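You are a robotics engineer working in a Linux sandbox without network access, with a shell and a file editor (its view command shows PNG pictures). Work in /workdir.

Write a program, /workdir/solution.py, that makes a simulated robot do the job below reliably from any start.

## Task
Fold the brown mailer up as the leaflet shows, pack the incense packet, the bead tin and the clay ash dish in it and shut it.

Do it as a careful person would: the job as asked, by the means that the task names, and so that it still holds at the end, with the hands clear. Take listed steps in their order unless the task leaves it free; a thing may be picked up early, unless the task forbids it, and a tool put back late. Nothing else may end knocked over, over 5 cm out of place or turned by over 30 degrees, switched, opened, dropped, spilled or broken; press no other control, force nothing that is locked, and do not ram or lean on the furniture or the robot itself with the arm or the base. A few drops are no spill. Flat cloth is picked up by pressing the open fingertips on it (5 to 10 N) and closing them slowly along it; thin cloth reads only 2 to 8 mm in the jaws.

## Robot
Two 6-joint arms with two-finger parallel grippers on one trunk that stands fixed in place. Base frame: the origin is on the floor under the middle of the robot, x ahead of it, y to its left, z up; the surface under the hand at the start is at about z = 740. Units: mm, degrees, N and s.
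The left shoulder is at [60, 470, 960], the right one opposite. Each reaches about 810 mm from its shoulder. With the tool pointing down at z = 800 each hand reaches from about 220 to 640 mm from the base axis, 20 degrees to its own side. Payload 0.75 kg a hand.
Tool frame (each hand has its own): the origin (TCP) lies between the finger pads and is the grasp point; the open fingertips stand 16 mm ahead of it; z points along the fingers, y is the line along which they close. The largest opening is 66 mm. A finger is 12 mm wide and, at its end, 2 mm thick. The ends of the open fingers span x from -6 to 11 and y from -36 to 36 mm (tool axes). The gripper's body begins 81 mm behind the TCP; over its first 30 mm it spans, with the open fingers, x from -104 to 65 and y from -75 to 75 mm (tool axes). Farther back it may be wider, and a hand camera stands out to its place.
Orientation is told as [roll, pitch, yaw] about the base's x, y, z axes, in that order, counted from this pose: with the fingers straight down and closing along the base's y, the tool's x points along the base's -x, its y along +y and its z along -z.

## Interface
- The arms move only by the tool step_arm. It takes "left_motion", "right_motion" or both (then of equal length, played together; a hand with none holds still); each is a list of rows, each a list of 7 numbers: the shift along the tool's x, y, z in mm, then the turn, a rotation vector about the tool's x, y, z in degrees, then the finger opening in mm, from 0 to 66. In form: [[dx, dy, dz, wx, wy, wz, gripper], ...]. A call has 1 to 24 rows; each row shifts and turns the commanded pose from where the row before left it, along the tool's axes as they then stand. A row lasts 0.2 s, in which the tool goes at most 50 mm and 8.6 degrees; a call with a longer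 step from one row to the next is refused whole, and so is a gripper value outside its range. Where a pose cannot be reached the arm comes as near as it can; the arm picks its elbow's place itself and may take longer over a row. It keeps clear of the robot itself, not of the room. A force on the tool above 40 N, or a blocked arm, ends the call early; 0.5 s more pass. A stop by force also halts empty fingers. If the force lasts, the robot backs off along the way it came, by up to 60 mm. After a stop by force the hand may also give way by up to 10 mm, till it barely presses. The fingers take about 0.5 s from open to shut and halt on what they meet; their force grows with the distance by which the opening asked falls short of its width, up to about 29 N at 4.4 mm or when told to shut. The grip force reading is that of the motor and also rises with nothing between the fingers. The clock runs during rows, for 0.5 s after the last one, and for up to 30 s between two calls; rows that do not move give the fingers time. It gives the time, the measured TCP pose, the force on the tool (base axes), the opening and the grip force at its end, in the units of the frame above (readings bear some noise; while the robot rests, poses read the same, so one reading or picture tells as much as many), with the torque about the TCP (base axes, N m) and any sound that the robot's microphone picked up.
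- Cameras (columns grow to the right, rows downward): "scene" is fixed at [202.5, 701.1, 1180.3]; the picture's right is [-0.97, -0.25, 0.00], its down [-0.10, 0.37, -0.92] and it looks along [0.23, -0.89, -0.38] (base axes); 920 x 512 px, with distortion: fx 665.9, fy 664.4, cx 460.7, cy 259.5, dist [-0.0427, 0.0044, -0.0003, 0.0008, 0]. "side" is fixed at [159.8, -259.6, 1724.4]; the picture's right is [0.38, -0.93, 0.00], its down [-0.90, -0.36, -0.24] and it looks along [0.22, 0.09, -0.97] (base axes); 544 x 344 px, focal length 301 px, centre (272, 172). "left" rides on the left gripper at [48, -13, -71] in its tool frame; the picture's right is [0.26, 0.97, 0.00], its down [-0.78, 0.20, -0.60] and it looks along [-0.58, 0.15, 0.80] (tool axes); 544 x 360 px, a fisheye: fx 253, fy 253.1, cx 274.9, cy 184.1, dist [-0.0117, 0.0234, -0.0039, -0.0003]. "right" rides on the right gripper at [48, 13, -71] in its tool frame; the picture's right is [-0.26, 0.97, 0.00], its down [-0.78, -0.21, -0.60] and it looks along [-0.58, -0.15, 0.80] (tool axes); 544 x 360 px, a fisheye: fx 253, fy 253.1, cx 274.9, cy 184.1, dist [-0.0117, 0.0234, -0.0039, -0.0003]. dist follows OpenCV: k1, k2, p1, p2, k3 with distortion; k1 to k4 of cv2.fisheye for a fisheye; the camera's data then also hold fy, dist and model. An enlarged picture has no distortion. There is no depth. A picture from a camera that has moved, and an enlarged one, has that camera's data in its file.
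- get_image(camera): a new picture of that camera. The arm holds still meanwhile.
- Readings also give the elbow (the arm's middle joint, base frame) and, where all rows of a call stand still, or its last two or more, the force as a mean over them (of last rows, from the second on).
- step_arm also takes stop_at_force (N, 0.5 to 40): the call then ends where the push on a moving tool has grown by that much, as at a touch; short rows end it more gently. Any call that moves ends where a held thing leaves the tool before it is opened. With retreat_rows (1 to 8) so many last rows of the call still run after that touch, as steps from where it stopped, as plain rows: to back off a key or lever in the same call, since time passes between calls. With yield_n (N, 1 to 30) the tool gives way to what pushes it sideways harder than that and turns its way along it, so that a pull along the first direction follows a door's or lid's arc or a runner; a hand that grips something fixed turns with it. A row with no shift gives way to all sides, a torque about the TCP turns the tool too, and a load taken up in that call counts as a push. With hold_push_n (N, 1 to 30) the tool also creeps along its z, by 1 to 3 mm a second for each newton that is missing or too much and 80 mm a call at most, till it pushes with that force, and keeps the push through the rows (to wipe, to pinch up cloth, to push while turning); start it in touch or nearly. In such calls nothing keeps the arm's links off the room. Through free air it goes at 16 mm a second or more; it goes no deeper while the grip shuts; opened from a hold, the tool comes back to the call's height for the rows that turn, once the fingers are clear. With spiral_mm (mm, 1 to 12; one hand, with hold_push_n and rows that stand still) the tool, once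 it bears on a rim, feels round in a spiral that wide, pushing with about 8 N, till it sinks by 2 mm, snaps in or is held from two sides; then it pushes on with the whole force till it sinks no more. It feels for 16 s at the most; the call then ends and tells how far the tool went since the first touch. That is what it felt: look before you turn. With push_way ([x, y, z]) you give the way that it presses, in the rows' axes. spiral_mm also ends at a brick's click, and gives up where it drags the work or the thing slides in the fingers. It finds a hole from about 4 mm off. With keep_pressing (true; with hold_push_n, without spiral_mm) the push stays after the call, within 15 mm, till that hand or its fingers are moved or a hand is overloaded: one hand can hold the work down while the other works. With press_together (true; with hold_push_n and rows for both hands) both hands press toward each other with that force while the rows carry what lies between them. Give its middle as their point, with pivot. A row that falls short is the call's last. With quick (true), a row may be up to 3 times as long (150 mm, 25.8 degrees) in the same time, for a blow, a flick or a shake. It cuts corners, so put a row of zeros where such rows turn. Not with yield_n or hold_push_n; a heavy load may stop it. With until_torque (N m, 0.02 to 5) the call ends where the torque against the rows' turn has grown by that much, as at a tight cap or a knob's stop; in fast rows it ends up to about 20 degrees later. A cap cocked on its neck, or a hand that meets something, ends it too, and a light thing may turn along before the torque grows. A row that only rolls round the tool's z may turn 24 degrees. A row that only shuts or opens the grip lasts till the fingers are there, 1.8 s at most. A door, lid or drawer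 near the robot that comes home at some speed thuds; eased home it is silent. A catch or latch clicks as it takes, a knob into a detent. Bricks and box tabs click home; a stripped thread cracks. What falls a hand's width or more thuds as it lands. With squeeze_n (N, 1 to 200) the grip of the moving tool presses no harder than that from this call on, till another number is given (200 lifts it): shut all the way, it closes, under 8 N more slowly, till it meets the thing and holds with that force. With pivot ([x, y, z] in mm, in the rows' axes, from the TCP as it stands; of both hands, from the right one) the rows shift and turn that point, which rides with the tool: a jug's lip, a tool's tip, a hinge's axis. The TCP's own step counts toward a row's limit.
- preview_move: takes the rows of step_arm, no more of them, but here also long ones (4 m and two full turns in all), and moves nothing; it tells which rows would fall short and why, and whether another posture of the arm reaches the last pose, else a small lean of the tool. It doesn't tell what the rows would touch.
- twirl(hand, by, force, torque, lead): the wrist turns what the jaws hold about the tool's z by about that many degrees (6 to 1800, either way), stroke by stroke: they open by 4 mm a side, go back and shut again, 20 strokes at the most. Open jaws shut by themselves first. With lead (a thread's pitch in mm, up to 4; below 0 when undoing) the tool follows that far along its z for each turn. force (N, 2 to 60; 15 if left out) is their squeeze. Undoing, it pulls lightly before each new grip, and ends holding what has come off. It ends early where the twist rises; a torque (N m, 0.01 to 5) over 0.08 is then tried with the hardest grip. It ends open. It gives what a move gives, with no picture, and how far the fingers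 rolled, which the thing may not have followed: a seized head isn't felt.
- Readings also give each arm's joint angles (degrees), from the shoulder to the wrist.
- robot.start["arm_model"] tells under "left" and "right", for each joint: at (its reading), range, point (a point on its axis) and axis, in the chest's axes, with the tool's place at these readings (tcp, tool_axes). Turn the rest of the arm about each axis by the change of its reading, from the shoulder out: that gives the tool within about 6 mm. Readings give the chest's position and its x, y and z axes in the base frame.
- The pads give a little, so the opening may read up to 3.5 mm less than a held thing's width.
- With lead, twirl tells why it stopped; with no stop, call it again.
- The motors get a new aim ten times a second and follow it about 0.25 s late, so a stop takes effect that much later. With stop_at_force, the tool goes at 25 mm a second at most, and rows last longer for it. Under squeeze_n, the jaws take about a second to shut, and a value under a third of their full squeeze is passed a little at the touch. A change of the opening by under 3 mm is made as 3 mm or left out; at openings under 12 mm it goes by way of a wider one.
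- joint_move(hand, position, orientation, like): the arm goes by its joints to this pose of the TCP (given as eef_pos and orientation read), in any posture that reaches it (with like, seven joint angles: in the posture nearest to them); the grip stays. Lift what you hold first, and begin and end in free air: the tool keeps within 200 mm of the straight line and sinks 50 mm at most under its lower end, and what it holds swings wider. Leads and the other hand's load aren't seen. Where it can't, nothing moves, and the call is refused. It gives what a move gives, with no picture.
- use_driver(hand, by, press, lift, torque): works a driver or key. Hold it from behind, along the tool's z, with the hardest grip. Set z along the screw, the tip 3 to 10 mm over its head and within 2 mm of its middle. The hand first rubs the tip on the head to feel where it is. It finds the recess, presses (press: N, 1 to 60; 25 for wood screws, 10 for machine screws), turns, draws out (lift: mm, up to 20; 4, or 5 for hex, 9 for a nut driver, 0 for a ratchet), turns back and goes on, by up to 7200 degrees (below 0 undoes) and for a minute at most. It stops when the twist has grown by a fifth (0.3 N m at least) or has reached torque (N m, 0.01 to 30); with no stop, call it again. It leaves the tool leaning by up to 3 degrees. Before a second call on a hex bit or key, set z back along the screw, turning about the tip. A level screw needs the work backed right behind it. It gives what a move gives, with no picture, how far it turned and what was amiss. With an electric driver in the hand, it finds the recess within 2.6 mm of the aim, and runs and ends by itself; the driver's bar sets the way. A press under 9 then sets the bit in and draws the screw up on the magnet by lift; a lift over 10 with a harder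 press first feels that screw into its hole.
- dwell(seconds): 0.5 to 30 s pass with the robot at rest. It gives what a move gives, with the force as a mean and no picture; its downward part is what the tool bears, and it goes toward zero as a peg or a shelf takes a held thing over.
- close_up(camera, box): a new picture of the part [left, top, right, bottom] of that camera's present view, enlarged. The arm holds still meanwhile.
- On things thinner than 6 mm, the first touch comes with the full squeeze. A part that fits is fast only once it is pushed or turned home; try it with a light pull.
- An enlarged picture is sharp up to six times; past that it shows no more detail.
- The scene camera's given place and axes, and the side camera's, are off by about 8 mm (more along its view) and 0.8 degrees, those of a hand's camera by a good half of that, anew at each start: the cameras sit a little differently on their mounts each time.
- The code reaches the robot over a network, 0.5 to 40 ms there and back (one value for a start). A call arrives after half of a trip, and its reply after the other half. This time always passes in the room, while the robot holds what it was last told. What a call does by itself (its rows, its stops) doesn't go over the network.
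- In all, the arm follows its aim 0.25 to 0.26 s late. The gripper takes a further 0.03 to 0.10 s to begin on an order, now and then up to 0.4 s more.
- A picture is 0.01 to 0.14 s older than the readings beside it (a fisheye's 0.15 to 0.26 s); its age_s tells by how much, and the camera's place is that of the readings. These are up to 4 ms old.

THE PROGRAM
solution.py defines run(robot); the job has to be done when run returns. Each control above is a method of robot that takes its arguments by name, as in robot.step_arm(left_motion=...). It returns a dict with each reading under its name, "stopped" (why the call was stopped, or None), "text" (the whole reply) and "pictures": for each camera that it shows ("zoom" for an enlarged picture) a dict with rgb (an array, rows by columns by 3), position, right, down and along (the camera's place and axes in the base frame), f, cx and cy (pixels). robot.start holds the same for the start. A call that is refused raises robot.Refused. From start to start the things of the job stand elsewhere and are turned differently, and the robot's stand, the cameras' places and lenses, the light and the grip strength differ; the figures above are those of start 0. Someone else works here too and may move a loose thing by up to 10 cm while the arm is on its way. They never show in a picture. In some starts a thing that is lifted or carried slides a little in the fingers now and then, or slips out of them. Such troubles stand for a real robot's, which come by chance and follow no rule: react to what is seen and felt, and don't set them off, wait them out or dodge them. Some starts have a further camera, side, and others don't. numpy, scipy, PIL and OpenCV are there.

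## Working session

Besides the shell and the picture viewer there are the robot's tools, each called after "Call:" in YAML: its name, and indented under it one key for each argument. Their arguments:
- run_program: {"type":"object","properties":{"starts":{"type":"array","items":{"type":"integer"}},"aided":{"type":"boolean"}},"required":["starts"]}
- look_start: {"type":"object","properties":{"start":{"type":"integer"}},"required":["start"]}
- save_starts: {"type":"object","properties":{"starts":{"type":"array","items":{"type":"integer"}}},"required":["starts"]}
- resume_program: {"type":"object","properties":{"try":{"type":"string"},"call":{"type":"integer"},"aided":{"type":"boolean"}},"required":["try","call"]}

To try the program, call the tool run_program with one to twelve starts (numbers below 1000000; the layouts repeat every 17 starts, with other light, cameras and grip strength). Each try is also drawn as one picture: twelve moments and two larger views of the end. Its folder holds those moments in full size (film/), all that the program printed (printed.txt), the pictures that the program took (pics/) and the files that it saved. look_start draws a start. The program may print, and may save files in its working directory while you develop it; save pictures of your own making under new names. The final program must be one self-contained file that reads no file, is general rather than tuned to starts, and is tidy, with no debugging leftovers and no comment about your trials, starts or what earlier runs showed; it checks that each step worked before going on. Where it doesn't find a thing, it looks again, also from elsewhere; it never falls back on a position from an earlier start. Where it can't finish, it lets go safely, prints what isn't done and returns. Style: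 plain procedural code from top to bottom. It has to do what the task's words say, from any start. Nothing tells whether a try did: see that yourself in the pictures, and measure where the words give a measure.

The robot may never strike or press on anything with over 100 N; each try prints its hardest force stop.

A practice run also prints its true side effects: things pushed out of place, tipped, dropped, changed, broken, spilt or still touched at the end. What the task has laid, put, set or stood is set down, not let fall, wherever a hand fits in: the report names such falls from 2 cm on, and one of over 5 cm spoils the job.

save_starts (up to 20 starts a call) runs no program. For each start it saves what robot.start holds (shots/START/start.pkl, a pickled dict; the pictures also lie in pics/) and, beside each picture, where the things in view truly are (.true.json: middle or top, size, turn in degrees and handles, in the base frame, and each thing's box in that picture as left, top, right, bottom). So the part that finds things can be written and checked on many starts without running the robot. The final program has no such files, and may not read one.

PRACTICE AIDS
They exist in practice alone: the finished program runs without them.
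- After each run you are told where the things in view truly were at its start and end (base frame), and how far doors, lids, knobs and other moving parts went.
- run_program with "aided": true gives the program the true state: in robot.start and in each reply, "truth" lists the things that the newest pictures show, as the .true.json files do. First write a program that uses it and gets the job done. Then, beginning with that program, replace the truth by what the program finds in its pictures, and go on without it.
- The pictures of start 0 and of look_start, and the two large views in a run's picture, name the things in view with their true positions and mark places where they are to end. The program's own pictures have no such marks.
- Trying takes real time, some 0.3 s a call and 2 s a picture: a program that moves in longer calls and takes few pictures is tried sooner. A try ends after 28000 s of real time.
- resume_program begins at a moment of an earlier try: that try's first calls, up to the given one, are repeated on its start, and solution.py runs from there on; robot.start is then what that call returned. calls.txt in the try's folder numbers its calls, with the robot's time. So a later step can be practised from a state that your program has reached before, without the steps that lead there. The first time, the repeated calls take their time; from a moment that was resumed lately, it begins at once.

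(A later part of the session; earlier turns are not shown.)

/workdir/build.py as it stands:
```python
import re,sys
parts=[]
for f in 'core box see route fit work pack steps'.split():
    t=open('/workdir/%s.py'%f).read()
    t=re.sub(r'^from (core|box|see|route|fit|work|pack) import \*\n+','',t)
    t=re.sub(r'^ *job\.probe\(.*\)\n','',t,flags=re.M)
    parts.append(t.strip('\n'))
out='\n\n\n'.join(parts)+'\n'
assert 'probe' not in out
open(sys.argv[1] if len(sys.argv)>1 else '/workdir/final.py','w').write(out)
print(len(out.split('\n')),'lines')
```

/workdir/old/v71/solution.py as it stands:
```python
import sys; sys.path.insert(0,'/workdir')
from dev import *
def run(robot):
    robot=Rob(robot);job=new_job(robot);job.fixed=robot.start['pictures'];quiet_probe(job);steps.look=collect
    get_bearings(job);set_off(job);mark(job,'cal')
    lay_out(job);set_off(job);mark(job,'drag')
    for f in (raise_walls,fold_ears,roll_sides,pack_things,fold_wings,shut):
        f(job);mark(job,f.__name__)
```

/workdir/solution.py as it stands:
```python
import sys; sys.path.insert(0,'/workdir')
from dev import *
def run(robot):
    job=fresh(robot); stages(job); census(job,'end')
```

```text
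truly, at the end (base frame, mm): brown mailer middle [377.0, 36.0, 741.0], turned -92.0 degrees; incense packet middle [387.0, 85.0, 752.0], turned 171.0 degrees; brown mailer inside top [381.0, 35.0, 743.0], turned -92.0 degrees; bead tin middle [397.0, -17.0, 752.0], turned 133.0 degrees; clay ash dish middle [361.0, 28.0, 751.0], turned 149.0 degrees; brown mailer left wall top middle [381.0, 126.0, 805.0], turned to 83.1 degrees (shut 90.0, open 0.0); brown mailer left front ear middle [350.0, 127.0, 772.0], turned to 89.5 degrees (shut 90.0, open 0.0); brown mailer left outer wall middle [381.0, 129.0, 773.0], turned to 89.6 degrees (shut 90.0, open 0.0); brown mailer left inner wall middle [381.0, 122.0, 774.0], turned to 96.2 degrees (shut 90.0, open 0.0); brown mailer left lid wing middle [382.0, 117.0, 779.0], turned to 91.6 degrees (shut 90.0, open 0.0); brown mailer left back ear middle [411.0, 124.0, 771.0], turned to 89.5 degrees (shut 90.0, open 0.0); brown mailer right wall top middle [373.0, -55.0, 805.0], turned to 83.2 degrees (shut 90.0, open 0.0); clay bough middle [425.0, -505.0, 784.0], turned 0.0 degrees; brown mailer right front ear middle [343.0, -53.0, 772.0], turned to 89.5 degrees (shut 90.0, open 0.0); brown mailer right outer wall middle [373.0, -58.0, 773.0], turned to 89.6 degrees (shut 90.0, open 0.0); clay trunk middle [370.0, -563.0, 810.0], turned -90.0 degrees
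truly, parts that move: brown mailer front wall turns from 90 (shut) to 0 (open) degrees: 0 at the start, 0 to 151.6 on the way, 89.2 at the end; brown mailer left front ear turns from 90 (shut) to 0 (open) degrees: -0 at the start, -39.5 to 146.5 on the way, 89.5 at the end; brown mailer right back ear turns from 90 (shut) to 0 (open) degrees: 0 at the start, -31 to 146.4 on the way, 89.5 at the end; brown mailer left outer wall turns from 90 (shut) to 0 (open) degrees: -0 at the start, -0.2 to 90.4 on the way, 89.6 at the end; brown mailer right lid wing turns from 90 (shut) to 0 (open) degrees: 0 at the start, 0 to 157.2 on the way, 93.2 at the end; brown mailer right inner wall turns from 90 (shut) to 0 (open) degrees: 0 at the start, 0 to 101.7 on the way, 96.1 at the end; brown mailer right wall top turns from 90 (shut) to 0 (open) degrees: 0 at the start, -1.1 to 99.1 on the way, 83.2 at the end; brown mailer back wall turns from 90 (shut) to 0 (open) degrees: -0 at the start, -0 to 92.5 on the way, 91.2 at the end
DONE

start 1011: the program ran to its end; ended at 1207 s after 638 calls; force stops 0; side effects: none; picture: runs/085_start1011/film.png
truly, at the start (base frame, mm): brown mailer middle [361.0, -25.0, 741.0], turned -110.0 degrees; incense packet middle [405.0, -299.0, 749.0], turned -31.0 degrees; brown mailer inside top [365.0, -26.0, 743.0], turned -110.0 degrees; bead tin middle [547.0, 171.0, 749.0], turned -144.0 degrees; clay ash dish middle [541.0, -300.0, 748.0], turned -173.0 degrees; brown mailer left front ear middle [321.0, 111.0, 741.0], turned to -0.0 degrees (shut 90.0, open 0.0); brown mailer left outer wall middle [404.0, 92.0, 741.0], turned to -0.0 degrees (shut 90.0, open 0.0); brown mailer left wall top middle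 [416.0, 125.0, 741.0], turned to 0.0 degrees (shut 90.0, open 0.0); brown mailer front wall middle [281.0, 5.0, 741.0], turned to 0.0 degrees (shut 90.0, open 0.0); brown mailer left inner wall middle [428.0, 157.0, 741.0], turned to 0.0 degrees (shut 90.0, open 0.0); clay bough middle [475.0, -455.0, 784.0], turned 0.0 degrees; brown mailer right back ear middle [400.0, -161.0, 741.0], turned to 0.0 degrees (shut 90.0, open 0.0); brown mailer right inner wall middle [294.0, -207.0, 741.0], turned to 0.0 degrees (shut 90.0, open 0.0); brown mailer right lid wing middle [483.0, -182.0, 741.0], turned to 0.0 degrees (shut 90.0, open 0.0); brown mailer right wall top middle [305.0, -175.0, 741.0], turned to 0.0 degrees (shut 90.0, open 0.0); brown mailer left back ear middle [479.0, 53.0, 741.0], turned to 0.0 degrees (shut 90.0, open 0.0)
truly, at the end (base frame, mm): brown mailer middle [370.0, 41.0, 741.0], turned -93.0 degrees; incense packet middle [377.0, 92.0, 752.0], turned -8.0 degrees; brown mailer inside top [374.0, 41.0, 743.0], turned -93.0 degrees; bead tin middle [391.0, -11.0, 752.0], turned 144.0 degrees; clay ash dish middle [352.0, 30.0, 751.0], turned -87.0 degrees; brown mailer left wall top middle [376.0, 131.0, 805.0], turned to 84.5 degrees (shut 90.0, open 0.0); brown mailer left front ear middle [345.0, 133.0, 772.0], turned to 89.5 degrees (shut 90.0, open 0.0); brown mailer left outer wall middle [376.0, 134.0, 773.0], turned to 89.6 degrees (shut 90.0, open 0.0); brown mailer left inner wall middle [375.0, 127.0, 774.0], turned to 94.9 degrees (shut 90.0, open 0.0); brown mailer left lid wing middle [376.0, 121.0, 779.0], turned to 94.2 degrees (shut 90.0, open 0.0); brown mailer left back ear middle [405.0, 129.0, 771.0], turned to 89.5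 degrees (shut 90.0, open 0.0); clay trunk middle [420.0, -513.0, 810.0], turned -90.0 degrees; clay bough middle [475.0, -455.0, 784.0], turned 0.0 degrees; brown mailer right wall top middle [365.0, -49.0, 805.0], turned to 81.4 degrees (shut 90.0, open 0.0); brown mailer lid middle [371.0, 41.0, 802.0], turned to 91.4 degrees (shut 90.0, open 0.0); brown mailer front wall middle [316.0, 44.0, 773.0], turned to 89.2 degrees (shut 90.0, open 0.0)
truly, parts that move: brown mailer left front ear turns from 90 (shut) to 0 (open) degrees: -0 at the start, -41.1 to 145.4 on the way, 89.5 at the end; brown mailer left outer wall turns from 90 (shut) to 0 (open) degrees: -0 at the start, -0.5 to 90.4 on the way, 89.6 at the end; brown mailer left wall top turns from 90 (shut) to 0 (open) degrees: 0 at the start, -0.8 to 98.7 on the way, 84.5 at the end; brown mailer front wall turns from 90 (shut) to 0 (open) degrees: 0 at the start, 0 to 152.1 on the way, 89.2 at the end; brown mailer left inner wall turns from 90 (shut) to 0 (open) degrees: 0 at the start, 0 to 101.5 on the way, 94.9 at the end; brown mailer right back ear turns from 90 (shut) to 0 (open) degrees: 0 at the start, -30.7 to 147.4 on the way, 89.5 at the end; brown mailer right inner wall turns from 90 (shut) to 0 (open) degrees: 0 at the start, 0 to 109.4 on the way, 97.9 at the end; brown mailer right lid wing turns from 90 (shut) to 0 (open) degrees: 0 at the start, 0 to 152.5 on the way, 90.4 at the end
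DONE

start 1012: the program ran to its end; ended at 1188 s after 627 calls; force stops 0; side effects: none; picture: runs/085_start1012/film.png
truly, at the start (base frame, mm): brown mailer middle [321.0, -183.0, 741.0], turned -74.0 degrees; incense packet middle [480.0, -411.0, 749.0], turned -39.0 degrees; brown mailer inside top [325.0, -182.0, 743.0], turned -74.0 degrees; bead tin middle [422.0, 132.0, 749.0], turned 165.0 degrees; clay ash dish middle [571.0, -312.0, 748.0], turned -9.0 degrees; brown mailer left inner wall middle [266.0, 3.0, 741.0], turned to 0.0 degrees (shut 90.0, open 0.0); brown mailer left wall top middle [276.0, -30.0, 741.0], turned to 0.0 degrees (shut 90.0, open 0.0); brown mailer left outer wall middle [285.0, -63.0, 741.0], turned to -0.0 degrees (shut 90.0, open 0.0); brown mailer left back ear middle [369.0, -50.0, 741.0], turned to 0.0 degrees (shut 90.0, open 0.0); brown mailer left front ear middle [208.0, -98.0, 741.0], turned to -0.0 degrees (shut 90.0, open 0.0); brown mailer left lid wing middle [454.0, -34.0, 741.0], turned to 0.0 degrees (shut 90.0, open 0.0); brown mailer back wall middle [403.0, -159.0, 741.0], turned to -0.0 degrees (shut 90.0, open 0.0); brown mailer right inner wall middle [376.0, -369.0, 741.0], turned to 0.0 degrees (shut 90.0, open 0.0); brown mailer front wall middle [239.0, -207.0, 741.0], turned to 0.0 degrees (shut 90.0, open 0.0); clay bough middle [425.0, -555.0, 784.0], turned 0.0 degrees; brown mailer right wall top middle [366.0, -336.0, 741.0], turned to 0.0 degrees (shut 90.0, open 0.0)
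truly, at the end (base frame, mm): brown mailer middle [390.0, 41.0, 741.0], turned -93.0 degrees; incense packet middle [396.0, 93.0, 752.0], turned -9.0 degrees; brown mailer inside top [394.0, 41.0, 743.0], turned -93.0 degrees; bead tin middle [406.0, -15.0, 752.0], turned 73.0 degrees; clay ash dish middle [369.0, 34.0, 751.0], turned 33.0 degrees; brown mailer left wall top middle [395.0, 131.0, 805.0], turned to 83.1 degrees (shut 90.0, open 0.0); brown mailer left front ear middle [364.0, 132.0, 772.0], turned to 89.5 degrees (shut 90.0, open 0.0); brown mailer left outer wall middle [395.0, 134.0, 773.0], turned to 89.6 degrees (shut 90.0, open 0.0); brown mailer left inner wall middle [394.0, 127.0, 774.0], turned to 96.2 degrees (shut 90.0, open 0.0); brown mailer left lid wing middle [395.0, 122.0, 779.0], turned to 93.2 degrees (shut 90.0, open 0.0); brown mailer left back ear middle [424.0, 130.0, 771.0], turned to 89.5 degrees (shut 90.0, open 0.0); folded teal t-shirt middle [385.0, 500.0, 771.0], turned -89.0 degrees; brown mailer right wall top middle [386.0, -49.0, 805.0], turned to 82.1 degrees (shut 90.0, open 0.0); folded teal t-shirt middle [390.0, 507.0, 750.0], turned -91.0 degrees; brown mailer lid middle [391.0, 41.0, 802.0], turned to 91.5 degrees (shut 90.0, open 0.0); brown mailer right front ear middle [355.0, -48.0, 772.0], turned to 89.5 degrees (shut 90.0, open 0.0)
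truly, parts that move: brown mailer left inner wall turns from 90 (shut) to 0 (open) degrees: 0 at the start, 0 to 109.6 on the way, 96.2 at the end; brown mailer left wall top turns from 90 (shut) to 0 (open) degrees: 0 at the start, -0.7 to 98.8 on the way, 83.1 at the end; brown mailer left outer wall turns from 90 (shut) to 0 (open) degrees: -0 at the start, -0.6 to 90.4 on the way, 89.6 at the end; brown mailer left back ear turns from 90 (shut) to 0 (open) degrees: 0 at the start, -28.5 to 146.2 on the way, 89.5 at the end; brown mailer left front ear turns from 90 (shut) to 0 (open) degrees: -0 at the start, -31.7 to 147.8 on the way, 89.5 at the end; brown mailer left lid wing turns from 90 (shut) to 0 (open) degrees: 0 at the start, -1.2 to 158.1 on the way, 93.2 at the end; brown mailer back wall turns from 90 (shut) to 0 (open) degrees: -0 at the start, -0.1 to 92.6 on the way, 91 at the end; brown mailer right inner wall turns from 90 (shut) to 0 (open) degrees: 0 at the start, 0 to 108.5 on the way, 97.2 at the end
Not yet done: shut the lid
DONE

start 1013: the program ran to its end; ended at 1202 s after 631 calls; force stops 0; side effects: none; picture: runs/085_start1013/film.png
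truly, at the start (base frame, mm): brown mailer middle [380.0, -95.0, 741.0], turned -115.0 degrees; incense packet middle [451.0, -367.0, 749.0], turned 167.0 degrees; brown mailer inside top [383.0, -96.0, 743.0], turned -115.0 degrees; bead tin middle [572.0, 183.0, 749.0], turned -153.0 degrees; clay ash dish middle [429.0, -290.0, 748.0], turned -7.0 degrees; brown mailer left front ear middle [351.0, 44.0, 741.0], turned to -0.0 degrees (shut 90.0, open 0.0); brown mailer left outer wall middle [432.0, 19.0, 741.0], turned to -0.0 degrees (shut 90.0, open 0.0); brown mailer left wall top middle [446.0, 51.0, 741.0], turned to 0.0 degrees (shut 90.0, open 0.0); brown mailer front wall middle [302.0, -59.0, 741.0], turned to 0.0 degrees (shut 90.0, open 0.0); brown mailer left inner wall middle [461.0, 82.0, 741.0], turned to 0.0 degrees (shut 90.0, open 0.0); brown mailer left back ear middle [504.0, -26.0, 741.0], turned to 0.0 degrees (shut 90.0, open 0.0); brown mailer back wall middle [457.0, -130.0, 741.0], turned to -0.0 degrees (shut 90.0, open 0.0); brown mailer right inner wall middle [299.0, -271.0, 741.0], turned to 0.0 degrees (shut 90.0, open 0.0); brown mailer right wall top middle [313.0, -240.0, 741.0], turned to 0.0 degrees (shut 90.0, open 0.0); brown mailer right back ear middle [409.0, -233.0, 741.0], turned to 0.0 degrees (shut 90.0, open 0.0); clay bough middle [475.0, -455.0, 784.0], turned 0.0 degrees
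truly, at the end (base frame, mm): brown mailer middle [367.0, 33.0, 741.0], turned -93.0 degrees; incense packet middle [374.0, 81.0, 752.0], turned 171.0 degrees; bead tin middle [387.0, -20.0, 752.0], turned 146.0 degrees; clay ash dish middle [352.0, 22.0, 751.0], turned 78.0 degrees; brown mailer left wall top middle [371.0, 123.0, 805.0], turned to 81.7 degrees (shut 90.0, open 0.0); brown mailer left front ear middle [340.0, 125.0, 772.0], turned to 89.5 degrees (shut 90.0, open 0.0); brown mailer left outer wall middle [371.0, 127.0, 773.0], turned to 89.6 degrees (shut 90.0, open 0.0); brown mailer left inner wall middle [371.0, 119.0, 775.0], turned to 97.5 degrees (shut 90.0, open 0.0); brown mailer left lid wing middle [372.0, 114.0, 779.0], turned to 91.8 degrees (shut 90.0, open 0.0); brown mailer left back ear middle [401.0, 122.0, 771.0], turned to 89.5 degrees (shut 90.0, open 0.0); brown mailer right wall top middle [363.0, -57.0, 805.0], turned to 82.1 degrees (shut 90.0, open 0.0); clay trunk middle [420.0, -513.0, 810.0], turned -90.0 degrees; clay bough middle [475.0, -455.0, 784.0], turned 0.0 degrees; brown mailer right front ear middle [332.0, -55.0, 772.0], turned to 89.5 degrees (shut 90.0, open 0.0); brown mailer right outer wall middle [363.0, -60.0, 773.0], turned to 89.6 degrees (shut 90.0, open 0.0); brown mailer lid middle [367.0, 33.0, 802.0], turned to 91.4 degrees (shut 90.0, open 0.0)
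truly, parts that move: brown mailer left front ear turns from 90 (shut) to 0 (open) degrees: -0 at the start, -31.6 to 144.9 on the way, 89.5 at the end; brown mailer left outer wall turns from 90 (shut) to 0 (open) degrees: -0 at the start, -0.2 to 90.4 on the way, 89.6 at the end; brown mailer left wall top turns from 90 (shut) to 0 (open) degrees: 0 at the start, -0.8 to 98.9 on the way, 81.7 at the end; brown mailer front wall turns from 90 (shut) to 0 (open) degrees: 0 at the start, 0 to 149.6 on the way, 89.3 at the end; brown mailer left inner wall turns from 90 (shut) to 0 (open) degrees: 0 at the start, 0 to 109.1 on the way, 97.5 at the end; brown mailer left back ear turns from 90 (shut) to 0 (open) degrees: 0 at the start, -30 to 148.1 on the way, 89.5 at the end; brown mailer back wall turns from 90 (shut) to 0 (open) degrees: -0 at the start, -0.1 to 92.5 on the way, 91.1 at the end; brown mailer right inner wall turns from 90 (shut) to 0 (open) degrees: 0 at the start, 0 to 104.3 on the way, 97.2 at the end
DONE

start 5: the program ran to its end; ended at 1218 s after 648 calls; force stops 0; side effects: none; picture: runs/085_start5/film.png
truly, at the start (base frame, mm): brown mailer middle [373.0, -81.0, 741.0], turned -129.0 degrees; incense packet middle [365.0, -324.0, 749.0], turned 22.0 degrees; brown mailer inside top [376.0, -83.0, 743.0], turned -129.0 degrees; bead tin middle [345.0, 230.0, 749.0], turned 26.0 degrees; clay ash dish middle [496.0, -353.0, 748.0], turned -57.0 degrees; brown mailer front wall middle [307.0, -27.0, 741.0], turned to 0.0 degrees (shut 90.0, open 0.0); brown mailer left front ear middle [379.0, 60.0, 741.0], turned to -0.0 degrees (shut 90.0, open 0.0); brown mailer right back ear middle [367.0, -222.0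, 741.0], turned to 0.0 degrees (shut 90.0, open 0.0); brown mailer right wall top middle [273.0, -205.0, 741.0], turned to 0.0 degrees (shut 90.0, open 0.0); brown mailer right outer wall middle [295.0, -178.0, 741.0], turned to -0.0 degrees (shut 90.0, open 0.0); brown mailer right inner wall middle [251.0, -232.0, 741.0], turned to 0.0 degrees (shut 90.0, open 0.0); brown mailer right lid wing middle [439.0, -269.0, 741.0], turned to 0.0 degrees (shut 90.0, open 0.0); brown mailer right front ear middle [236.0, -116.0, 741.0], turned to -0.0 degrees (shut 90.0, open 0.0); brown mailer left outer wall middle [452.0, 16.0, 741.0], turned to -0.0 degrees (shut 90.0, open 0.0); brown mailer back wall middle [440.0, -135.0, 741.0], turned to -0.0 degrees (shut 90.0, open 0.0); brown mailer left wall top middle [474.0, 43.0, 741.0], turned to 0.0 degrees (shut 90.0, open 0.0)
truly, at the end (base frame, mm): brown mailer middle [379.0, 42.0, 741.0], turned -95.0 degrees; incense packet middle [391.0, 91.0, 752.0], turned 168.0 degrees; brown mailer inside top [383.0, 42.0, 743.0], turned -95.0 degrees; bead tin middle [397.0, -16.0, 752.0], turned -64.0 degrees; clay ash dish middle [366.0, 34.0, 751.0], turned 28.0 degrees; brown mailer left wall top middle [386.0, 132.0, 805.0], turned to 81.9 degrees (shut 90.0, open 0.0); brown mailer left front ear middle [356.0, 135.0, 772.0], turned to 89.5 degrees (shut 90.0, open 0.0); brown mailer left outer wall middle [387.0, 135.0, 773.0], turned to 89.6 degrees (shut 90.0, open 0.0); brown mailer left inner wall middle [386.0, 128.0, 774.0], turned to 97.3 degrees (shut 90.0, open 0.0); brown mailer left lid wing middle [387.0, 122.0, 779.0], turned to 93.6 degrees (shut 90.0, open 0.0); brown mailer left back ear middle [416.0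, 130.0, 771.0], turned to 89.5 degrees (shut 90.0, open 0.0); clay bough middle [425.0, -505.0, 784.0], turned 0.0 degrees; brown mailer right wall top middle [371.0, -48.0, 805.0], turned to 83.0 degrees (shut 90.0, open 0.0); brown mailer lid middle [379.0, 42.0, 802.0], turned to 91.3 degrees (shut 90.0, open 0.0); clay trunk middle [370.0, -563.0, 810.0], turned -90.0 degrees; brown mailer right outer wall middle [371.0, -51.0, 773.0], turned to 89.6 degrees (shut 90.0, open 0.0)
truly, parts that move: brown mailer front wall turns from 90 (shut) to 0 (open) degrees: 0 at the start, 0 to 150.6 on the way, 89.2 at the end; brown mailer left front ear turns from 90 (shut) to 0 (open) degrees: -0 at the start, -35.8 to 145.7 on the way, 89.5 at the end; brown mailer right back ear turns from 90 (shut) to 0 (open) degrees: 0 at the start, -33.3 to 147.9 on the way, 89.5 at the end; brown mailer right wall top turns from 90 (shut) to 0 (open) degrees: 0 at the start, -0.8 to 99 on the way, 83 at the end; brown mailer right outer wall turns from 90 (shut) to 0 (open) degrees: -0 at the start, -0.1 to 90.4 on the way, 89.6 at the end; brown mailer right inner wall turns from 90 (shut) to 0 (open) degrees: 0 at the start, 0 to 109.8 on the way, 96.3 at the end; brown mailer right lid wing turns from 90 (shut) to 0 (open) degrees: 0 at the start, 0 to 155 on the way, 89.1 at the end; brown mailer right front ear turns from 90 (shut) to 0 (open) degrees: -0 at the start, -35.8 to 144.1 on the way, 89.5 at the end
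DONE
```

```bash
cd /workdir; python3 build.py solution.py; for d in runs/085_start*; do echo $d; grep -h "CENSUS\|shut_lid\|!!" $d/log.txt | sed 's/ tilt 0//g; s/  */ /g' | cut -c1-200; grep -h "turn_in_wing.*w=" $d/log.txt | sed 's/.* //' | tr '\n' ' '; echo; done
```

```text
2154 lines
runs/085_start1004
CENSUS pre lw=91.9 rw=92.1 lid=1.6 ince [-50.5 8.4 12. ] 84 bead [49. 20.6 12. ] 21 clay [ 5.7 -13.7 11. ] 46
[607 t1165] shut_lid l2 0.92 [377.5 33.6 -92.5] err [3.5 1.6 0.5] lid=93/91 flap=84/88
CENSUS end lw=91.9 lid=91.3 ince [-51.5 8.3 12. ] 84 bead [49. 20.6 12. ] 22 clay [ 5.7 -13.7 11. ] 46
lw=94/92 rw=93/92 
runs/085_start1006
CENSUS pre lw=91.9 rw=92.4 lid=0.9 ince [-52. 12.4 12. ] 83 bead [50.5 23.6 12. ] 95 clay [ 7. -13.5 11. ] 91
[645 t1214] shut_lid l2 0.97 [381.8 29.6 -93.6] err [1.8 1.6 0.4] lid=92/91 flap=85/88
CENSUS end lw=91.5 rw=92.3 ince [-51.9 11.4 12. ] 83 bead [50.5 23.6 12. ] 95 clay [ 7. -13.5 11. ] 91
lw=91/92 rw=93/92 
runs/085_start1009
CENSUS pre lw=91.3 rw=91.8 lid=1.6 ince [-50.6 7.5 12. ] 84 bead [50.5 22.6 12. ] 11 clay [ 9.1 -15.4 11. ] 150
[673 t1290] shut_lid l2 0.96 [380.2 37.3 -93.6] err [ 8.2 3.3 -0.6] lid=93/91 flap=84/88
CENSUS end lw=91.2 lid=91.4 ince [-51.5 8.3 12. ] 83 bead [49.9 22.6 12. ] 10 clay [ 8.8 -14.6 11. ] 149
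lw=92/91 rw=93/92 
runs/085_start1010
CENSUS pre lw=91.7 rw=93.3 lid=1.4 ince [-50.3 8.2 12. ] 83 bead [51.3 20.8 12. ] 45 clay [ 7.6 -15.7 11. ] 60
[646 t1207] shut_lid l2 0.97 [376.3 30.1 -93.2] err [-0.7 -5.9 -1.2] lid=92/91 flap=108/88
CENSUS end lw=91.6 ince [-49.3 8.3 12. ] 83 bead [52.3 21.8 12. ] 45 clay [ 8.6 -15.7 11. ] 61
lw=92/92 rw=92/93 
runs/085_start1011
CENSUS pre lw=94.4 rw=90.4 lid=1.6 ince [-51.3 4.3 12. ] 85 bead [51.8 23.7 12. ] 57 clay [ 12.9 -17.3 11. ] 6
[636 t1203] shut_lid l2 0.97 [373.2 42. -93.4] err [ 3.2 1. -0.4] lid=92/91 flap=106/88
CENSUS end lw=94.2 lid=91.4 ince [-51.3 4.3 12. ] 85 bead [50.8 23.7 12. ] 57 clay [ 11.9 -17.4 11. ] 6
lw=95/94 rw=92/90 
runs/085_start1012
CENSUS pre lw=93.7 rw=90.1 flap=46.6 ince [-52.1 2.2 12. ] 85 bead [51.4 17.8 12. ] 166 clay [ 6.8 -21.8 11. ] 126
[595 t1126] shut_lid l2 0.97 [385.9 41.4 -93. ] err [-4.1 0.4 0. ] lid=79/79 flap=91/99
!! [595] Not yet done: shut the lid
[606 t1142] shut_lid l2 0.97 [386.7 41. -92.8] err [-3.3 -0. 0.2] lid=79/79 flap=99/99
[625 t1183] shut_lid l2 0.95 [386.6 40.9 -92.9] err [-3.4 -0.1 0.1] lid=91/92 flap=108/88
CENSUS end lw=93.2 lid=91.5 ince [-52.2 3.3 12. ] 84 bead [55.1 18.9 12. ] 166 clay [ 8.1 -20.6 11. ] 126
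lw=95/94 rw=91/90 
runs/085_start1013
CENSUS pre lw=91.9 rw=91.8 lid=1.6 ince [-48.3 4.5 12. ] 84 bead [51.9 22.7 12. ] 59 clay [ 11.8 -14.4 11. ] 171
[629 t1197] shut_lid l2 0.97 [374.7 33.6 -92.9] err [7.7 0.6 0.1] lid=93/91 flap=84/88
CENSUS end lw=91.8 ince [-48.3 4.5 12. ] 84 bead [51.9 22.7 12. ] 59 clay [ 11.8 -14.4 11. ] 171
lw=92/92 rw=93/92 
runs/085_start1018
CENSUS pre lw=91.3 rw=92.6 lid=1.3 ince [-50.4 2.6 12. ] 84 bead [51.3 21.6 12. ] 156 clay [ 7.5 -17.4 11. ] 44
[598 t1130] shut_lid l2 0.95 [377.8 35.3 -94.3] err [ 3.8 1.3 -0.3] lid=93/91 flap=108/88
CENSUS end lw=91.2 ince [-50.4 3.5 12. ] 83 bead [50.6 21.6 12. ] 155 clay [ 7.2 -17.5 11. ] 43
lw=94/91 rw=94/93 
runs/085_start1019
CENSUS pre lw=93.9 rw=93.1 lid=0.8 ince [-54.1 0.2 12. ] 89 bead [49.8 23.6 12. ] 4 clay [ 6.7 -13.7 11. ] 52
[648 t1223] shut_lid l2 0.95 [383.2 35.2 -93.3] err [ 3.2 0.2 -0.3] lid=92/91 flap=85/88
CENSUS end lw=93.8 lid=91.4 ince [-54.1 0.2 12. ] 90 bead [49.8 23.6 12. ] 5 clay [ 6.7 -12.7 11. ] 52
lw=97/94 rw=94/93 
runs/085_start5
CENSUS pre lw=93.7 rw=91.9 lid=1.5 ince [-49.9 7.7 12. ] 83 bead [57.2 23.1 12. ] 31 clay [ 9.1 -12.3 11. ] 123
[646 t1213] shut_lid l2 0.90 [381.8 39.8 -95.6] err [ 2.8 -2.2 -0.6] lid=91/91 flap=85/88
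CENSUS end lw=93.6 lid=91.3 ince [-49.9 7.7 12. ] 83 bead [56.2 23. 12. ] 31 clay [ 9.1 -12.3 11. ] 123
lw=96/94 rw=94/92 
```

```bash
cd /workdir && cat tr.py; grep -h "turn_in_flap" runs/085_start1012/log.txt; python3 tr.py 085_start1012 556 625 l | cut -c1-190; echo; python3 tr.py 085_start1009 655 670 l | cut -c1-190
```

```text
import pickle,sys,glob,numpy as np
np.set_printoptions(precision=1,suppress=True,linewidth=220)
d=glob.glob('/workdir/runs/%s*'%sys.argv[1])[0];a,b=map(int,sys.argv[2:4]);hs=sys.argv[4] if len(sys.argv)>4 else 'lr'
f=open(d+'/trace.pkl','rb')
while 1:
    try: n,st,h=pickle.load(f)
    except EOFError: break
    if a<=n<=b: print(n,'/'.join([s for s in st if s not in('stages','run','persist','<lambda>')][-3:]),*['| %s %s d%s F%s T%s g%.1f %.0f'%(k[0],v[0],v[1]-v[0],np.round(v[2]),v[3],v[4],v[5]) for k,v in h.items() if k[0] in hs])
[527 t1014] turn_in_flap r2 0.92 [369.5  35.3 -91.3] err [-3.5  0.3 -0.3] tilt 0 
[537 t1027] turn_in_flap l2 0.90 [370.   35.7 -91.7] err [-3.   0.7 -0.7] tilt 0 
[553 t1064] turn_in_flap l2 0.93 [394.7  41.2 -91.8] err [-4.3  0.2  0.2] tilt 0 flap=46/47
556 tuck_flap/approach/travel | l [ 18.   51.5 234.4] d[-1.2 -0.4 -0.2] F[-5. -5. -1.] T[-0.  -0.1 -0.1] g18.7 0
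557 tuck_flap/approach/arrive | l [ 13.   56.4 201.5] d[ 2.4 -2.1  1.5] F[4. 4. 1.] T[-0.  0.  0.] g18.7 0
558 tuck_flap/approach/arrive | l [ 17.4  52.2 204.1] d[-1.3  1.8 -3.6] F[5. 3. 1.] T[-0.  0.  0.] g18.7 0
559 tuck_flap/approach/arrive | l [ 18.   51.5 204.4] d[ 0.7  0.  -0.6] F[5. 6. 1.] T[-0.   0.1  0. ] g18.7 0
560 tuck_flap/approach/arrive | l [ 19.2  51.1 204. ] d[-1.3 -0.5 -0.1] F[ 1.  2. -0.] T[ 0.  -0.   0.1] g18.7 0
561 _t/tuck_flap/move | l [ 18.   43.9 192.9] d[1.5 0.7 1.3] F[5. 5. 1.] T[-0.1  0.  -0. ] g33.7 0
562 _t/tuck_flap/move | l [ 18.   28.7 176.4] d[1.1 2.8 5.9] F[4. 5. 2.] T[-0.1  0.   0. ] g39.8 0
563 _t/tuck_flap/insist | l [ 18.   28.7 176.4] d[1.2 0.  4.3] F[2. 2. 3.] T[-0.  -0.1  0. ] g39.8 0
564 _t/tuck_flap/insist | l [ 18.   28.7 176.4] d[ 1.1 -1.1  3.6] F[2. 1. 3.] T[-0.1 -0.  -0. ] g39.8 0
565 _t/tuck_flap/move | l [ 18.   16.5 155.1] d[1.1 0.2 5.9] F[2. 2. 5.] T[-0.2  0.  -0. ] g42.8 0
566 _t/tuck_flap/insist | l [ 18.   16.5 155.1] d[ 1.  -0.   2.7] F[4. 3. 5.] T[-0.1  0.  -0. ] g42.8 0
567 _t/tuck_flap/insist | l [ 18.   16.5 155.1] d[ 1.3 -1.5  2.7] F[2. 2. 3.] T[-0.1 -0.   0.1] g42.7 0
568 _t/tuck_flap/move | l [ 18.    7.7 137.6] d[ 1.2 -0.   4.4] F[2. 3. 4.] T[-0.1  0.  -0. ] g38.9 1
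569 _t/tuck_flap/insist | l [ 18.    7.7 137.6] d[ 1.7 -1.2  2.6] F[1. 1. 4.] T[-0.2  0.  -0. ] g38.9 1
570 _t/tuck_flap/insist | l [ 18.    7.7 137.6] d[ 1.3 -1.8  2.2] F[-1. -1.  4.] T[-0. -0. -0.] g38.8 0
571 _t/tuck_flap/move | l [ 18.   -4.5 122. ] d[0.9 1.7 6.5] F[1. 2. 4.] T[ 0.  0. -0.] g37.1 3
572 _t/tuck_flap/insist | l [ 18.   -4.5 122. ] d[1.  1.1 4.7] F[0. 1. 6.] T[-0.  0. -0.] g36.9 3
573 _t/tuck_flap/insist | l [ 18.   -4.5 122. ] d[1.  0.3 3.6] F[0. 0. 4.] T[ 0.  -0.   0.1] g37.1 3
574 _t/tuck_flap/move | l [ 18.  -14.8 105.5] d[1.4 1.3 4.4] F[2. 1. 5.] T[ 0.1  0.  -0. ] g37.4 4
575 _t/tuck_flap/insist | l [ 18.  -14.8 105.5] d[ 0.7 -0.3  2.9] F[0. 1. 3.] T[0.1 0.  0. ] g38.8 3
576 _t/tuck_flap/insist | l [ 18.  -14.8 105.5] d[ 0.8 -0.8  2.3] F[1. 0. 5.] T[ 0.1 -0.   0. ] g38.4 3
577 _t/tuck_flap/move | l [ 18.  -20.6  93.2] d[ 1.8 -1.8 -0.3] F[ 1. -1.  6.] T[0.1 0.  0. ] g38.4 3
578 _t/tuck_flap/insist | l [ 18.  -20.6  93.2] d[ 2.  -2.4 -1.5] F[ 0. -2.  6.] T[ 0.1  0.  -0. ] g38.2 3
579 _t/tuck_flap/insist | l [ 18.  -20.6  93.2] d[ 2.  -2.7 -1.9] F[ 1. -1.  4.] T[ 0.1 -0.  -0. ] g38.4 3
580 _t/tuck_flap/move | l [ 18.  -22.9  81. ] d[ 0.2 -0.4  0.9] F[ 1. -1.  4.] T[ 0.  0. -0.] g44.5 3
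581 shut_lid/close_lid/move | l [ 18.  -38.2  80.9] d[-2.2  5.2  1.1] F[3. 3. 1.] T[ 0.1 -0.   0. ] g66.0 0
582 shut_lid/close_lid/move | l [ 18.  -45.4  75.9] d[-3.1  5.8  0.7] F[-3. -1.  3.] T[ 0.2 -0.   0. ] g66.0 0
583 shut_lid/close_lid/move | l [ 18.  -51.3  70.8] d[-3.7  6.4  1.6] F[-5. -1.  4.] T[ 0.2 -0.   0.1] g66.0 0
584 shut_lid/close_lid/move | l [ 18.  -55.5  64.7] d[-1.5 10.9  8.2] F[-8. -3. 14.] T[0.5 0.  0.2] g66.0 0
585 shut_lid/close_lid/move | l [ 18.  -55.5  64.7] d[-1.4 11.2  8. ] F[-6. -2. 18.] T[0.6 0.1 0.2] g66.0 0
587 shut_lid/let_go/move | l [ 18.  -55.5  64.7] d[-1.2 11.1  7.7] F[-5. -1. 16.] T[ 0.6 -0.   0.1] g66.0 0
588 let_go/leave/move | l [ 18.  -55.5  64.7] d[-1.2 11.1  7.7] F[-5. -1. 16.] T[ 0.6 -0.   0.1] g66.0 0
589 shut_lid/let_go/move | l [ 18.  -55.5  72.7] d[-1.8  9.6  1.6] F[ 2.  1. -1.] T[ 0.1 -0.  -0. ] g66.0 0
590 let_go/leave/move | l [  4.2 -62.2 160.3] d[-0.6  3.5 -0.1] F[-1. -0. -3.] T[ 0. -0. -0.] g66.0 0
591 shut_lid/park | l [-255.8 -102.6  240. ] d[0.8 3.  2. ] F[2. 2. 1.] T[ 0. -0.  0.] g66.0 0
592 look/view_from/travel | l [-57.8 -77.1 202.9] d[ 1.1 -2.1 -0.3] F[-3. -2.  0.] T[-0.1  0.   0. ] g66.0 0
594 look/view_from/travel | l [-135.7  -33.9  178.3] d[-0.3  2.3  4. ] F[1. 3. 0.] T[-0. -0. -0.] g66.0 0
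597 hold_side_top/approach/travel | l [-135.5  -25.7  182.3] d[-0.5 -0.4 -0. ] F[1. 1. 0.] T[-0. -0. -0.] g66.0 0
598 hold_side_top/approach/arrive | l [-135.5  -25.7  182.3] d[-0.8 -0.5 -0. ] F[ 1.  1. -1.] T[-0. -0. -0.] g66.0 0
599 hold_side_top/approach/arrive | l [-135.5  -25.7  182.3] d[-0.8 -0.5 -0. ] F[ 1.  2. -1.] T[-0.1  0.   0. ] g66.0 0
600 hold_side_top/approach/arrive | l [-135.5  -25.7  182.3] d[-0.9 -0.6 -0. ] F[ 1.  2. -1.] T[-0.1 -0.   0. ] g66.0 0
601 hold_side_top/approach/arrive | l [-135.5  -25.7  182.3] d[-0.9 -0.6 -0. ] F[ 1.  2. -0.] T[-0. -0. -0.] g66.0 0
602 hold/hold_side_top/move | l [-135.5  -25.7  182.3] d[-1.  -0.7 -0. ] F[ 1.  2. -1.] T[-0.1  0.   0. ] g66.0 0
603 look/view_from/travel | l [-57.8 -77.1 202.9] d[-0.8 -0.9 -1.3] F[-3. -2. -1.] T[ 0. -0. -0.] g66.0 0
605 look/view_from/travel | l [-135.7  -33.9  178.3] d[1.2 2.4 2.7] F[ 2.  3. -0.] T[-0. -0.  0.] g66.0 0
607 shut_lid/approach/travel | l [ 18.  -38.2 110.9] d[-1.  -0.7 -0. ] F[-4. -2.  1.] T[-0.  0. -0.] g66.0 0
608 shut_lid/approach/arrive | l [ 23.3 -41.2  87.6] d[2.4 1.  1.8] F[ 1. -0.  1.] T[-0.   0.1 -0. ] g66.0 0
609 shut_lid/approach/arrive | l [ 19.9 -38.7  83. ] d[0.4 1.3 0.4] F[1. 0. 0.] T[ 0.   0.1 -0. ] g66.0 0
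610 shut_lid/approach/arrive | l [ 18.  -38.2  80.8] d[-0.8  0.4 -0.5] F[ 1. -0.  1.] T[-0.  0. -0.] g66.0 0
611 shut_lid/close_lid/move | l [ 18.  -38.2  80.9] d[ 0.9 -0.9 -0.9] F[-0. -1.  1.] T[-0.  0.  0.] g66.0 0
612 shut_lid/close_lid/move | l [ 18.  -45.4  75.9] d[-1.  -1.2 -2.8] F[-2. -3.  2.] T[0.1 0.  0.1] g66.0 0
613 shut_lid/close_lid/move | l [ 18.  -51.3  70.8] d[-2.1  0.2 -2.6] F[-2. -1.  2.] T[ 0.1 -0.1 -0. ] g66.0 0
614 shut_lid/close_lid/move | l [ 18.  -55.5  64.7] d[-2.9  1.6 -4.4] F[-3. -2.  2.] T[ 0.1 -0.1  0. ] g66.0 0
615 shut_lid/close_lid/move | l [ 18.  -55.5  64.7] d[-3.1  1.6 -5.6] F[-3. -2.  9.] T[ 0.3 -0.1 -0. ] g66.0 0
617 shut_lid/let_go/move | l [ 18.  -55.5  64.7] d[-3.   1.8 -5.6] F[-3. -2. 11.] T[ 0.4 -0.   0.1] g65.8 0
618 let_go/leave/move | l [ 18.  -55.5  64.7] d[-3.   1.8 -5.5] F[-3. -2. 11.] T[ 0.3 -0.   0.1] g66.0 0
619 shut_lid/let_go/move | l [ 18.  -55.5  72.7] d[-2.7  2.3 -2.4] F[ 1.  0. -2.] T[ 0. -0. -0.] g66.0 0
620 let_go/leave/move | l [  4.2 -62.2 160.3] d[-2.4 -1.7 -1.9] F[-1. -1. -2.] T[-0. -0. -0.] g66.0 0
621 shut_lid/park | l [-254.5  -99.3  240. ] d[-1.2 -0.1  2.4] F[ 1.  3. -0.] T[ 0. -0.  0.] g66.0 0
622 look/view_from/travel | l [-57.8 -77.1 202.9] d[-0.2 -4.1 -3.5] F[-3. -2. -0.] T[-0.  -0.   0.1] g66.0 0
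624 look/view_from/travel | l [-135.7  -33.9  178.3] d[0.3 1.8 0.2] F[ 2.  3. -0.] T[-0.  0.  0.] g66.0 0

655 _t/tuck_flap/insist | l [ 18.  -20.6  93.2] d[ 1.1 -0.8  2.3] F[-2. -2.  6.] T[ 0.1 -0.   0. ] g39.2 3
656 _t/tuck_flap/move | l [ 18.  -22.9  81. ] d[ 1.3 -2.5 -5.7] F[ 1. -1.  4.] T[ 0.1  0.  -0. ] g44.6 4
657 _t/tuck_flap/insist | l [ 18.  -22.9  81. ] d[ 1.2 -2.5 -5.9] F[ 2. -1.  4.] T[ 0.2 -0.1 -0. ] g45.0 4
658 _t/tuck_flap/insist | l [ 18.  -22.9  81. ] d[ 1.1 -3.  -6.1] F[5. 2. 1.] T[ 0.2 -0.1 -0. ] g45.4 4
659 shut_lid/close_lid/move | l [ 18.  -38.2  80.9] d[-5.2  8.   0.7] F[ 2.  4. -0.] T[ 0.1 -0.  -0.1] g65.9 0
660 shut_lid/close_lid/move | l [ 18.  -45.4  75.9] d[-4.7  8.2 -0.5] F[-2.  0.  3.] T[ 0.1 -0.   0. ] g65.9 0
661 shut_lid/close_lid/move | l [ 18.  -51.3  70.8] d[-3.7  5.5 -2.7] F[-4. -0.  2.] T[ 0.1 -0.   0. ] g65.9 0
662 shut_lid/close_lid/move | l [ 18.  -55.5  64.7] d[-3.5  5.9 -1.7] F[-2.  0.  4.] T[0.1 0.  0. ] g65.9 0
663 shut_lid/close_lid/move | l [ 18.  -55.5  64.7] d[-4.   5.5 -4.1] F[-2.  0.  9.] T[0.3 0.  0. ] g65.9 0
665 shut_lid/let_go/move | l [ 18.  -55.5  64.7] d[-3.9  5.6 -4. ] F[-3. -1. 11.] T[0.4 0.  0. ] g65.9 0
666 let_go/leave/move | l [ 18.  -55.5  64.7] d[-3.9  5.6 -4. ] F[-3. -0.  9.] T[0.4 0.  0.1] g65.9 0
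667 shut_lid/let_go/move | l [ 18.  -55.5  72.7] d[-3.1  5.6 -3.3] F[ 0. -0. -1.] T[ 0.  0. -0.] g65.9 0
668 let_go/leave/move | l [  4.2 -62.2 160.3] d[-3.3  4.  -2.8] F[ 0. -0. -1.] T[ 0.  -0.1 -0. ] g65.9 0
669 shut_lid/park | l [-257.8  -96.5  240. ] d[ 0.6  2.6 -1.7] F[1. 2. 0.] T[-0. -0.  0.] g65.9 0
670 look/view_from/travel | l [-57.8 -77.1 202.9] d[ 1.4 -1.4 -3.2] F[-2. -2. -0.] T[-0. -0.  0.] g65.9 0
```

```bash
cd /workdir && for d in runs/085_start*; do echo $d $(grep -h "turn_in_flap\|shut_lid" $d/log.txt | sed -n '2,4p' | sed 's/.*[lr][23] 0\.[0-9]* //; s/ err.*//' | tr '\n' ' '); done; python3 tr.py 085_start1012 536 552 lr | cut -c1-250; cat runs/085_start*/log.txt | grep "^\[" | awk '{k=$3; s=$5; if(!(k in m)||s<m[k])m[k]=s; n[k]++; if($4~/3/)t[k]++} END{for(k in m)print k,n[k],"min",m[k],"three",t[k]}' | sort
```

```text
runs/085_start1004 [374.3 33. -90.6] [378.5 33.2 -92.3] [377.5 33.6 -92.5]
runs/085_start1006 [378.2 27.9 -91.5] [382.2 29.5 -93.4] [381.8 29.6 -93.6]
runs/085_start1009 [376.7 36.1 -91.1] [381.7 37.2 -93.3] [380.2 37.3 -93.6]
runs/085_start1010 [373.8 29.4 -91.3] [377.6 29.7 -92.9] [376.3 30.1 -93.2]
runs/085_start1011 [369.5 40.8 -91.6] [373.6 41.4 -93.3] [373.2 42. -93.4]
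runs/085_start1012 [370. 35.7 -91.7] [394.7 41.2 -91.8] [385.9 41.4 -93. ]
runs/085_start1013 [369.6 32. -90. ] [375.5 33. -92.6] [374.7 33.6 -92.9]
runs/085_start1018 [374.4 35. -92.4] [378.6 34.9 -94.5] [377.8 35.3 -94.3]
runs/085_start1019 [379.1 35.1 -91.1] [383.5 35.6 -92.9] [383.2 35.2 -93.3]
runs/085_start5 [379. 39.4 -93.3] [382.2 40.2 -95.1] [381.8 39.8 -95.6]
536 look/view_from/travel | l [-135.7  -33.9  178.3] d[0.2 1.9 1.5] F[ 2.  2. -0.] T[-0.1 -0.   0. ] g66.0 0 | r [88.5 -6.  71.5] d[ 3.7 -1.  -0.8] F[-0.  1. 17.] T[ 0.2  0.1 -0. ] g62.1 0
539 pinch/approach/travel | l [-127.3   57.7  211.2] d[0.9 0.3 1.9] F[-1. -3.  1.] T[0.  0.1 0. ] g44.0 0 | r [89.  -5.8 71.5] d[ 12.   -8.2 -20.8] F[-0. -0.  1.] T[-0.   0.1  0. ] g62.1 0
540 pinch/approach/arrive | l [-62.   56.2 203.4] d[ 0.4 -3.  -2.1] F[-3. -3.  1.] T[ 0.1 -0.  -0.1] g44.0 0 | r [89.  -5.8 71.5] d[ 12.2  -8.3 -21.1] F[-1.  0. -0.] T[0. 0. 0.] g62.1 0
541 pinch/approach/arrive | l [-58.9  56.4 201.4] d[-1.1  2.1  0.2] F[-2. -2.  2.] T[ 0.1  0.  -0. ] g44.0 0 | r [89.  -5.8 71.5] d[ 12.2  -8.4 -21.2] F[-1. -0.  0.] T[0. 0. 0.] g62.1 0
542 pinch/approach/arrive | l [-57.8  58.1 201. ] d[-0.   0.1  1.1] F[-1. -2.  0.] T[ 0.1  0.  -0.1] g44.0 0 | r [89.  -5.8 71.5] d[ 12.3  -8.5 -21.4] F[-1.  1.  1.] T[0. 0. 0.] g62.1 0
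543 pinch/approach/arrive | l [-57.5  58.7 201.8] d[ 1.4  0.8 -1.4] F[-1. -1. -0.] T[ 0.  -0.  -0.1] g44.0 0 | r [89.  -5.8 71.5] d[ 12.4  -8.6 -21.5] F[0. 1. 1.] T[0. 0. 0.] g62.1 0
544 fold_flap/pinch/move | l [-58.   57.5 201.4] d[-0.8 -1.   0. ] F[2. 4. 0.] T[-0.  -0.   0.1] g2.0 22 | r [89.  -5.8 71.5] d[ 12.6  -8.7 -21.7] F[-0.  0.  1.] T[-0.  0.  0.] g62.1 0
546 fold_flap/swing/move | l [-58.   25.3 164.4] d[1.1 1.3 1.3] F[-0. -3.  3.] T[-0.2  0.1 -0.1] g2.0 22 | r [89.  -5.8 71.5] d[ 13.4  -9.3 -22.9] F[ 1. -1.  1.] T[-0.  0.  0.] g62.1 0
548 fold_flap/swing/move | l [-58.   30.7 187.8] d[-1.8  3.1  0.9] F[-0. -1.  0.] T[ 0. -0. -0.] g2.0 22 | r [89.  -5.8 71.5] d[ 13.9  -9.5 -23.7] F[-1. -0.  1.] T[0.  0.  0.1] g62.1 0
549 fold_flap/unpinch/move | l [-127.3   22.7  193.4] d[-0.7  1.4  1.9] F[ 1.  3. -2.] T[-0.   0.   0.1] g29.9 0 | r [89.  -5.8 71.5] d[ 13.9  -9.6 -23.9] F[ 0. -1.  1.] T[0. 0. 0.] g62.1 0
550 look/view_from/travel | l [-57.8 -77.1 202.9] d[-1.5 -1.1 -0. ] F[ 0.  1. -1.] T[-0.  0. -0.] g66.0 0 | r [89.  -5.8 71.5] d[ 14.2  -9.9 -24.3] F[ 1. -1.  0.] T[-0.  0.  0.] g62.1 0
552 look/view_from/travel | l [-135.7  -33.9  178.3] d[0.9 0.1 3.4] F[ 3.  2. -0.] T[-0.  0.  0.] g66.0 0 | r [89.  -5.8 71.5] d[ 14.3 -10.  -24.5] F[-0. -0.  1.] T[ 0. -0. -0.] g62.1 0
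contents 50 min 0.90 three 
half_raise_back_wall 10 min 0.73 three 
loosen_back_wall 10 min 0.70 three 
recentre 3 min 0.93 three 
roll_sides 10 min 0.89 three 
shut_lid 12 min 0.90 three 
square_walls 20 min 0.89 three 
stand_back_wall 10 min 0.85 three 
stand_front_wall 11 min 0.67 three 1
stand_outer_wall 40 min 0.90 three 
turn_in_ears 30 min 0.78 three 
turn_in_flap 30 min 0.87 three 
turn_in_wing 40 min 0.85 three 
```

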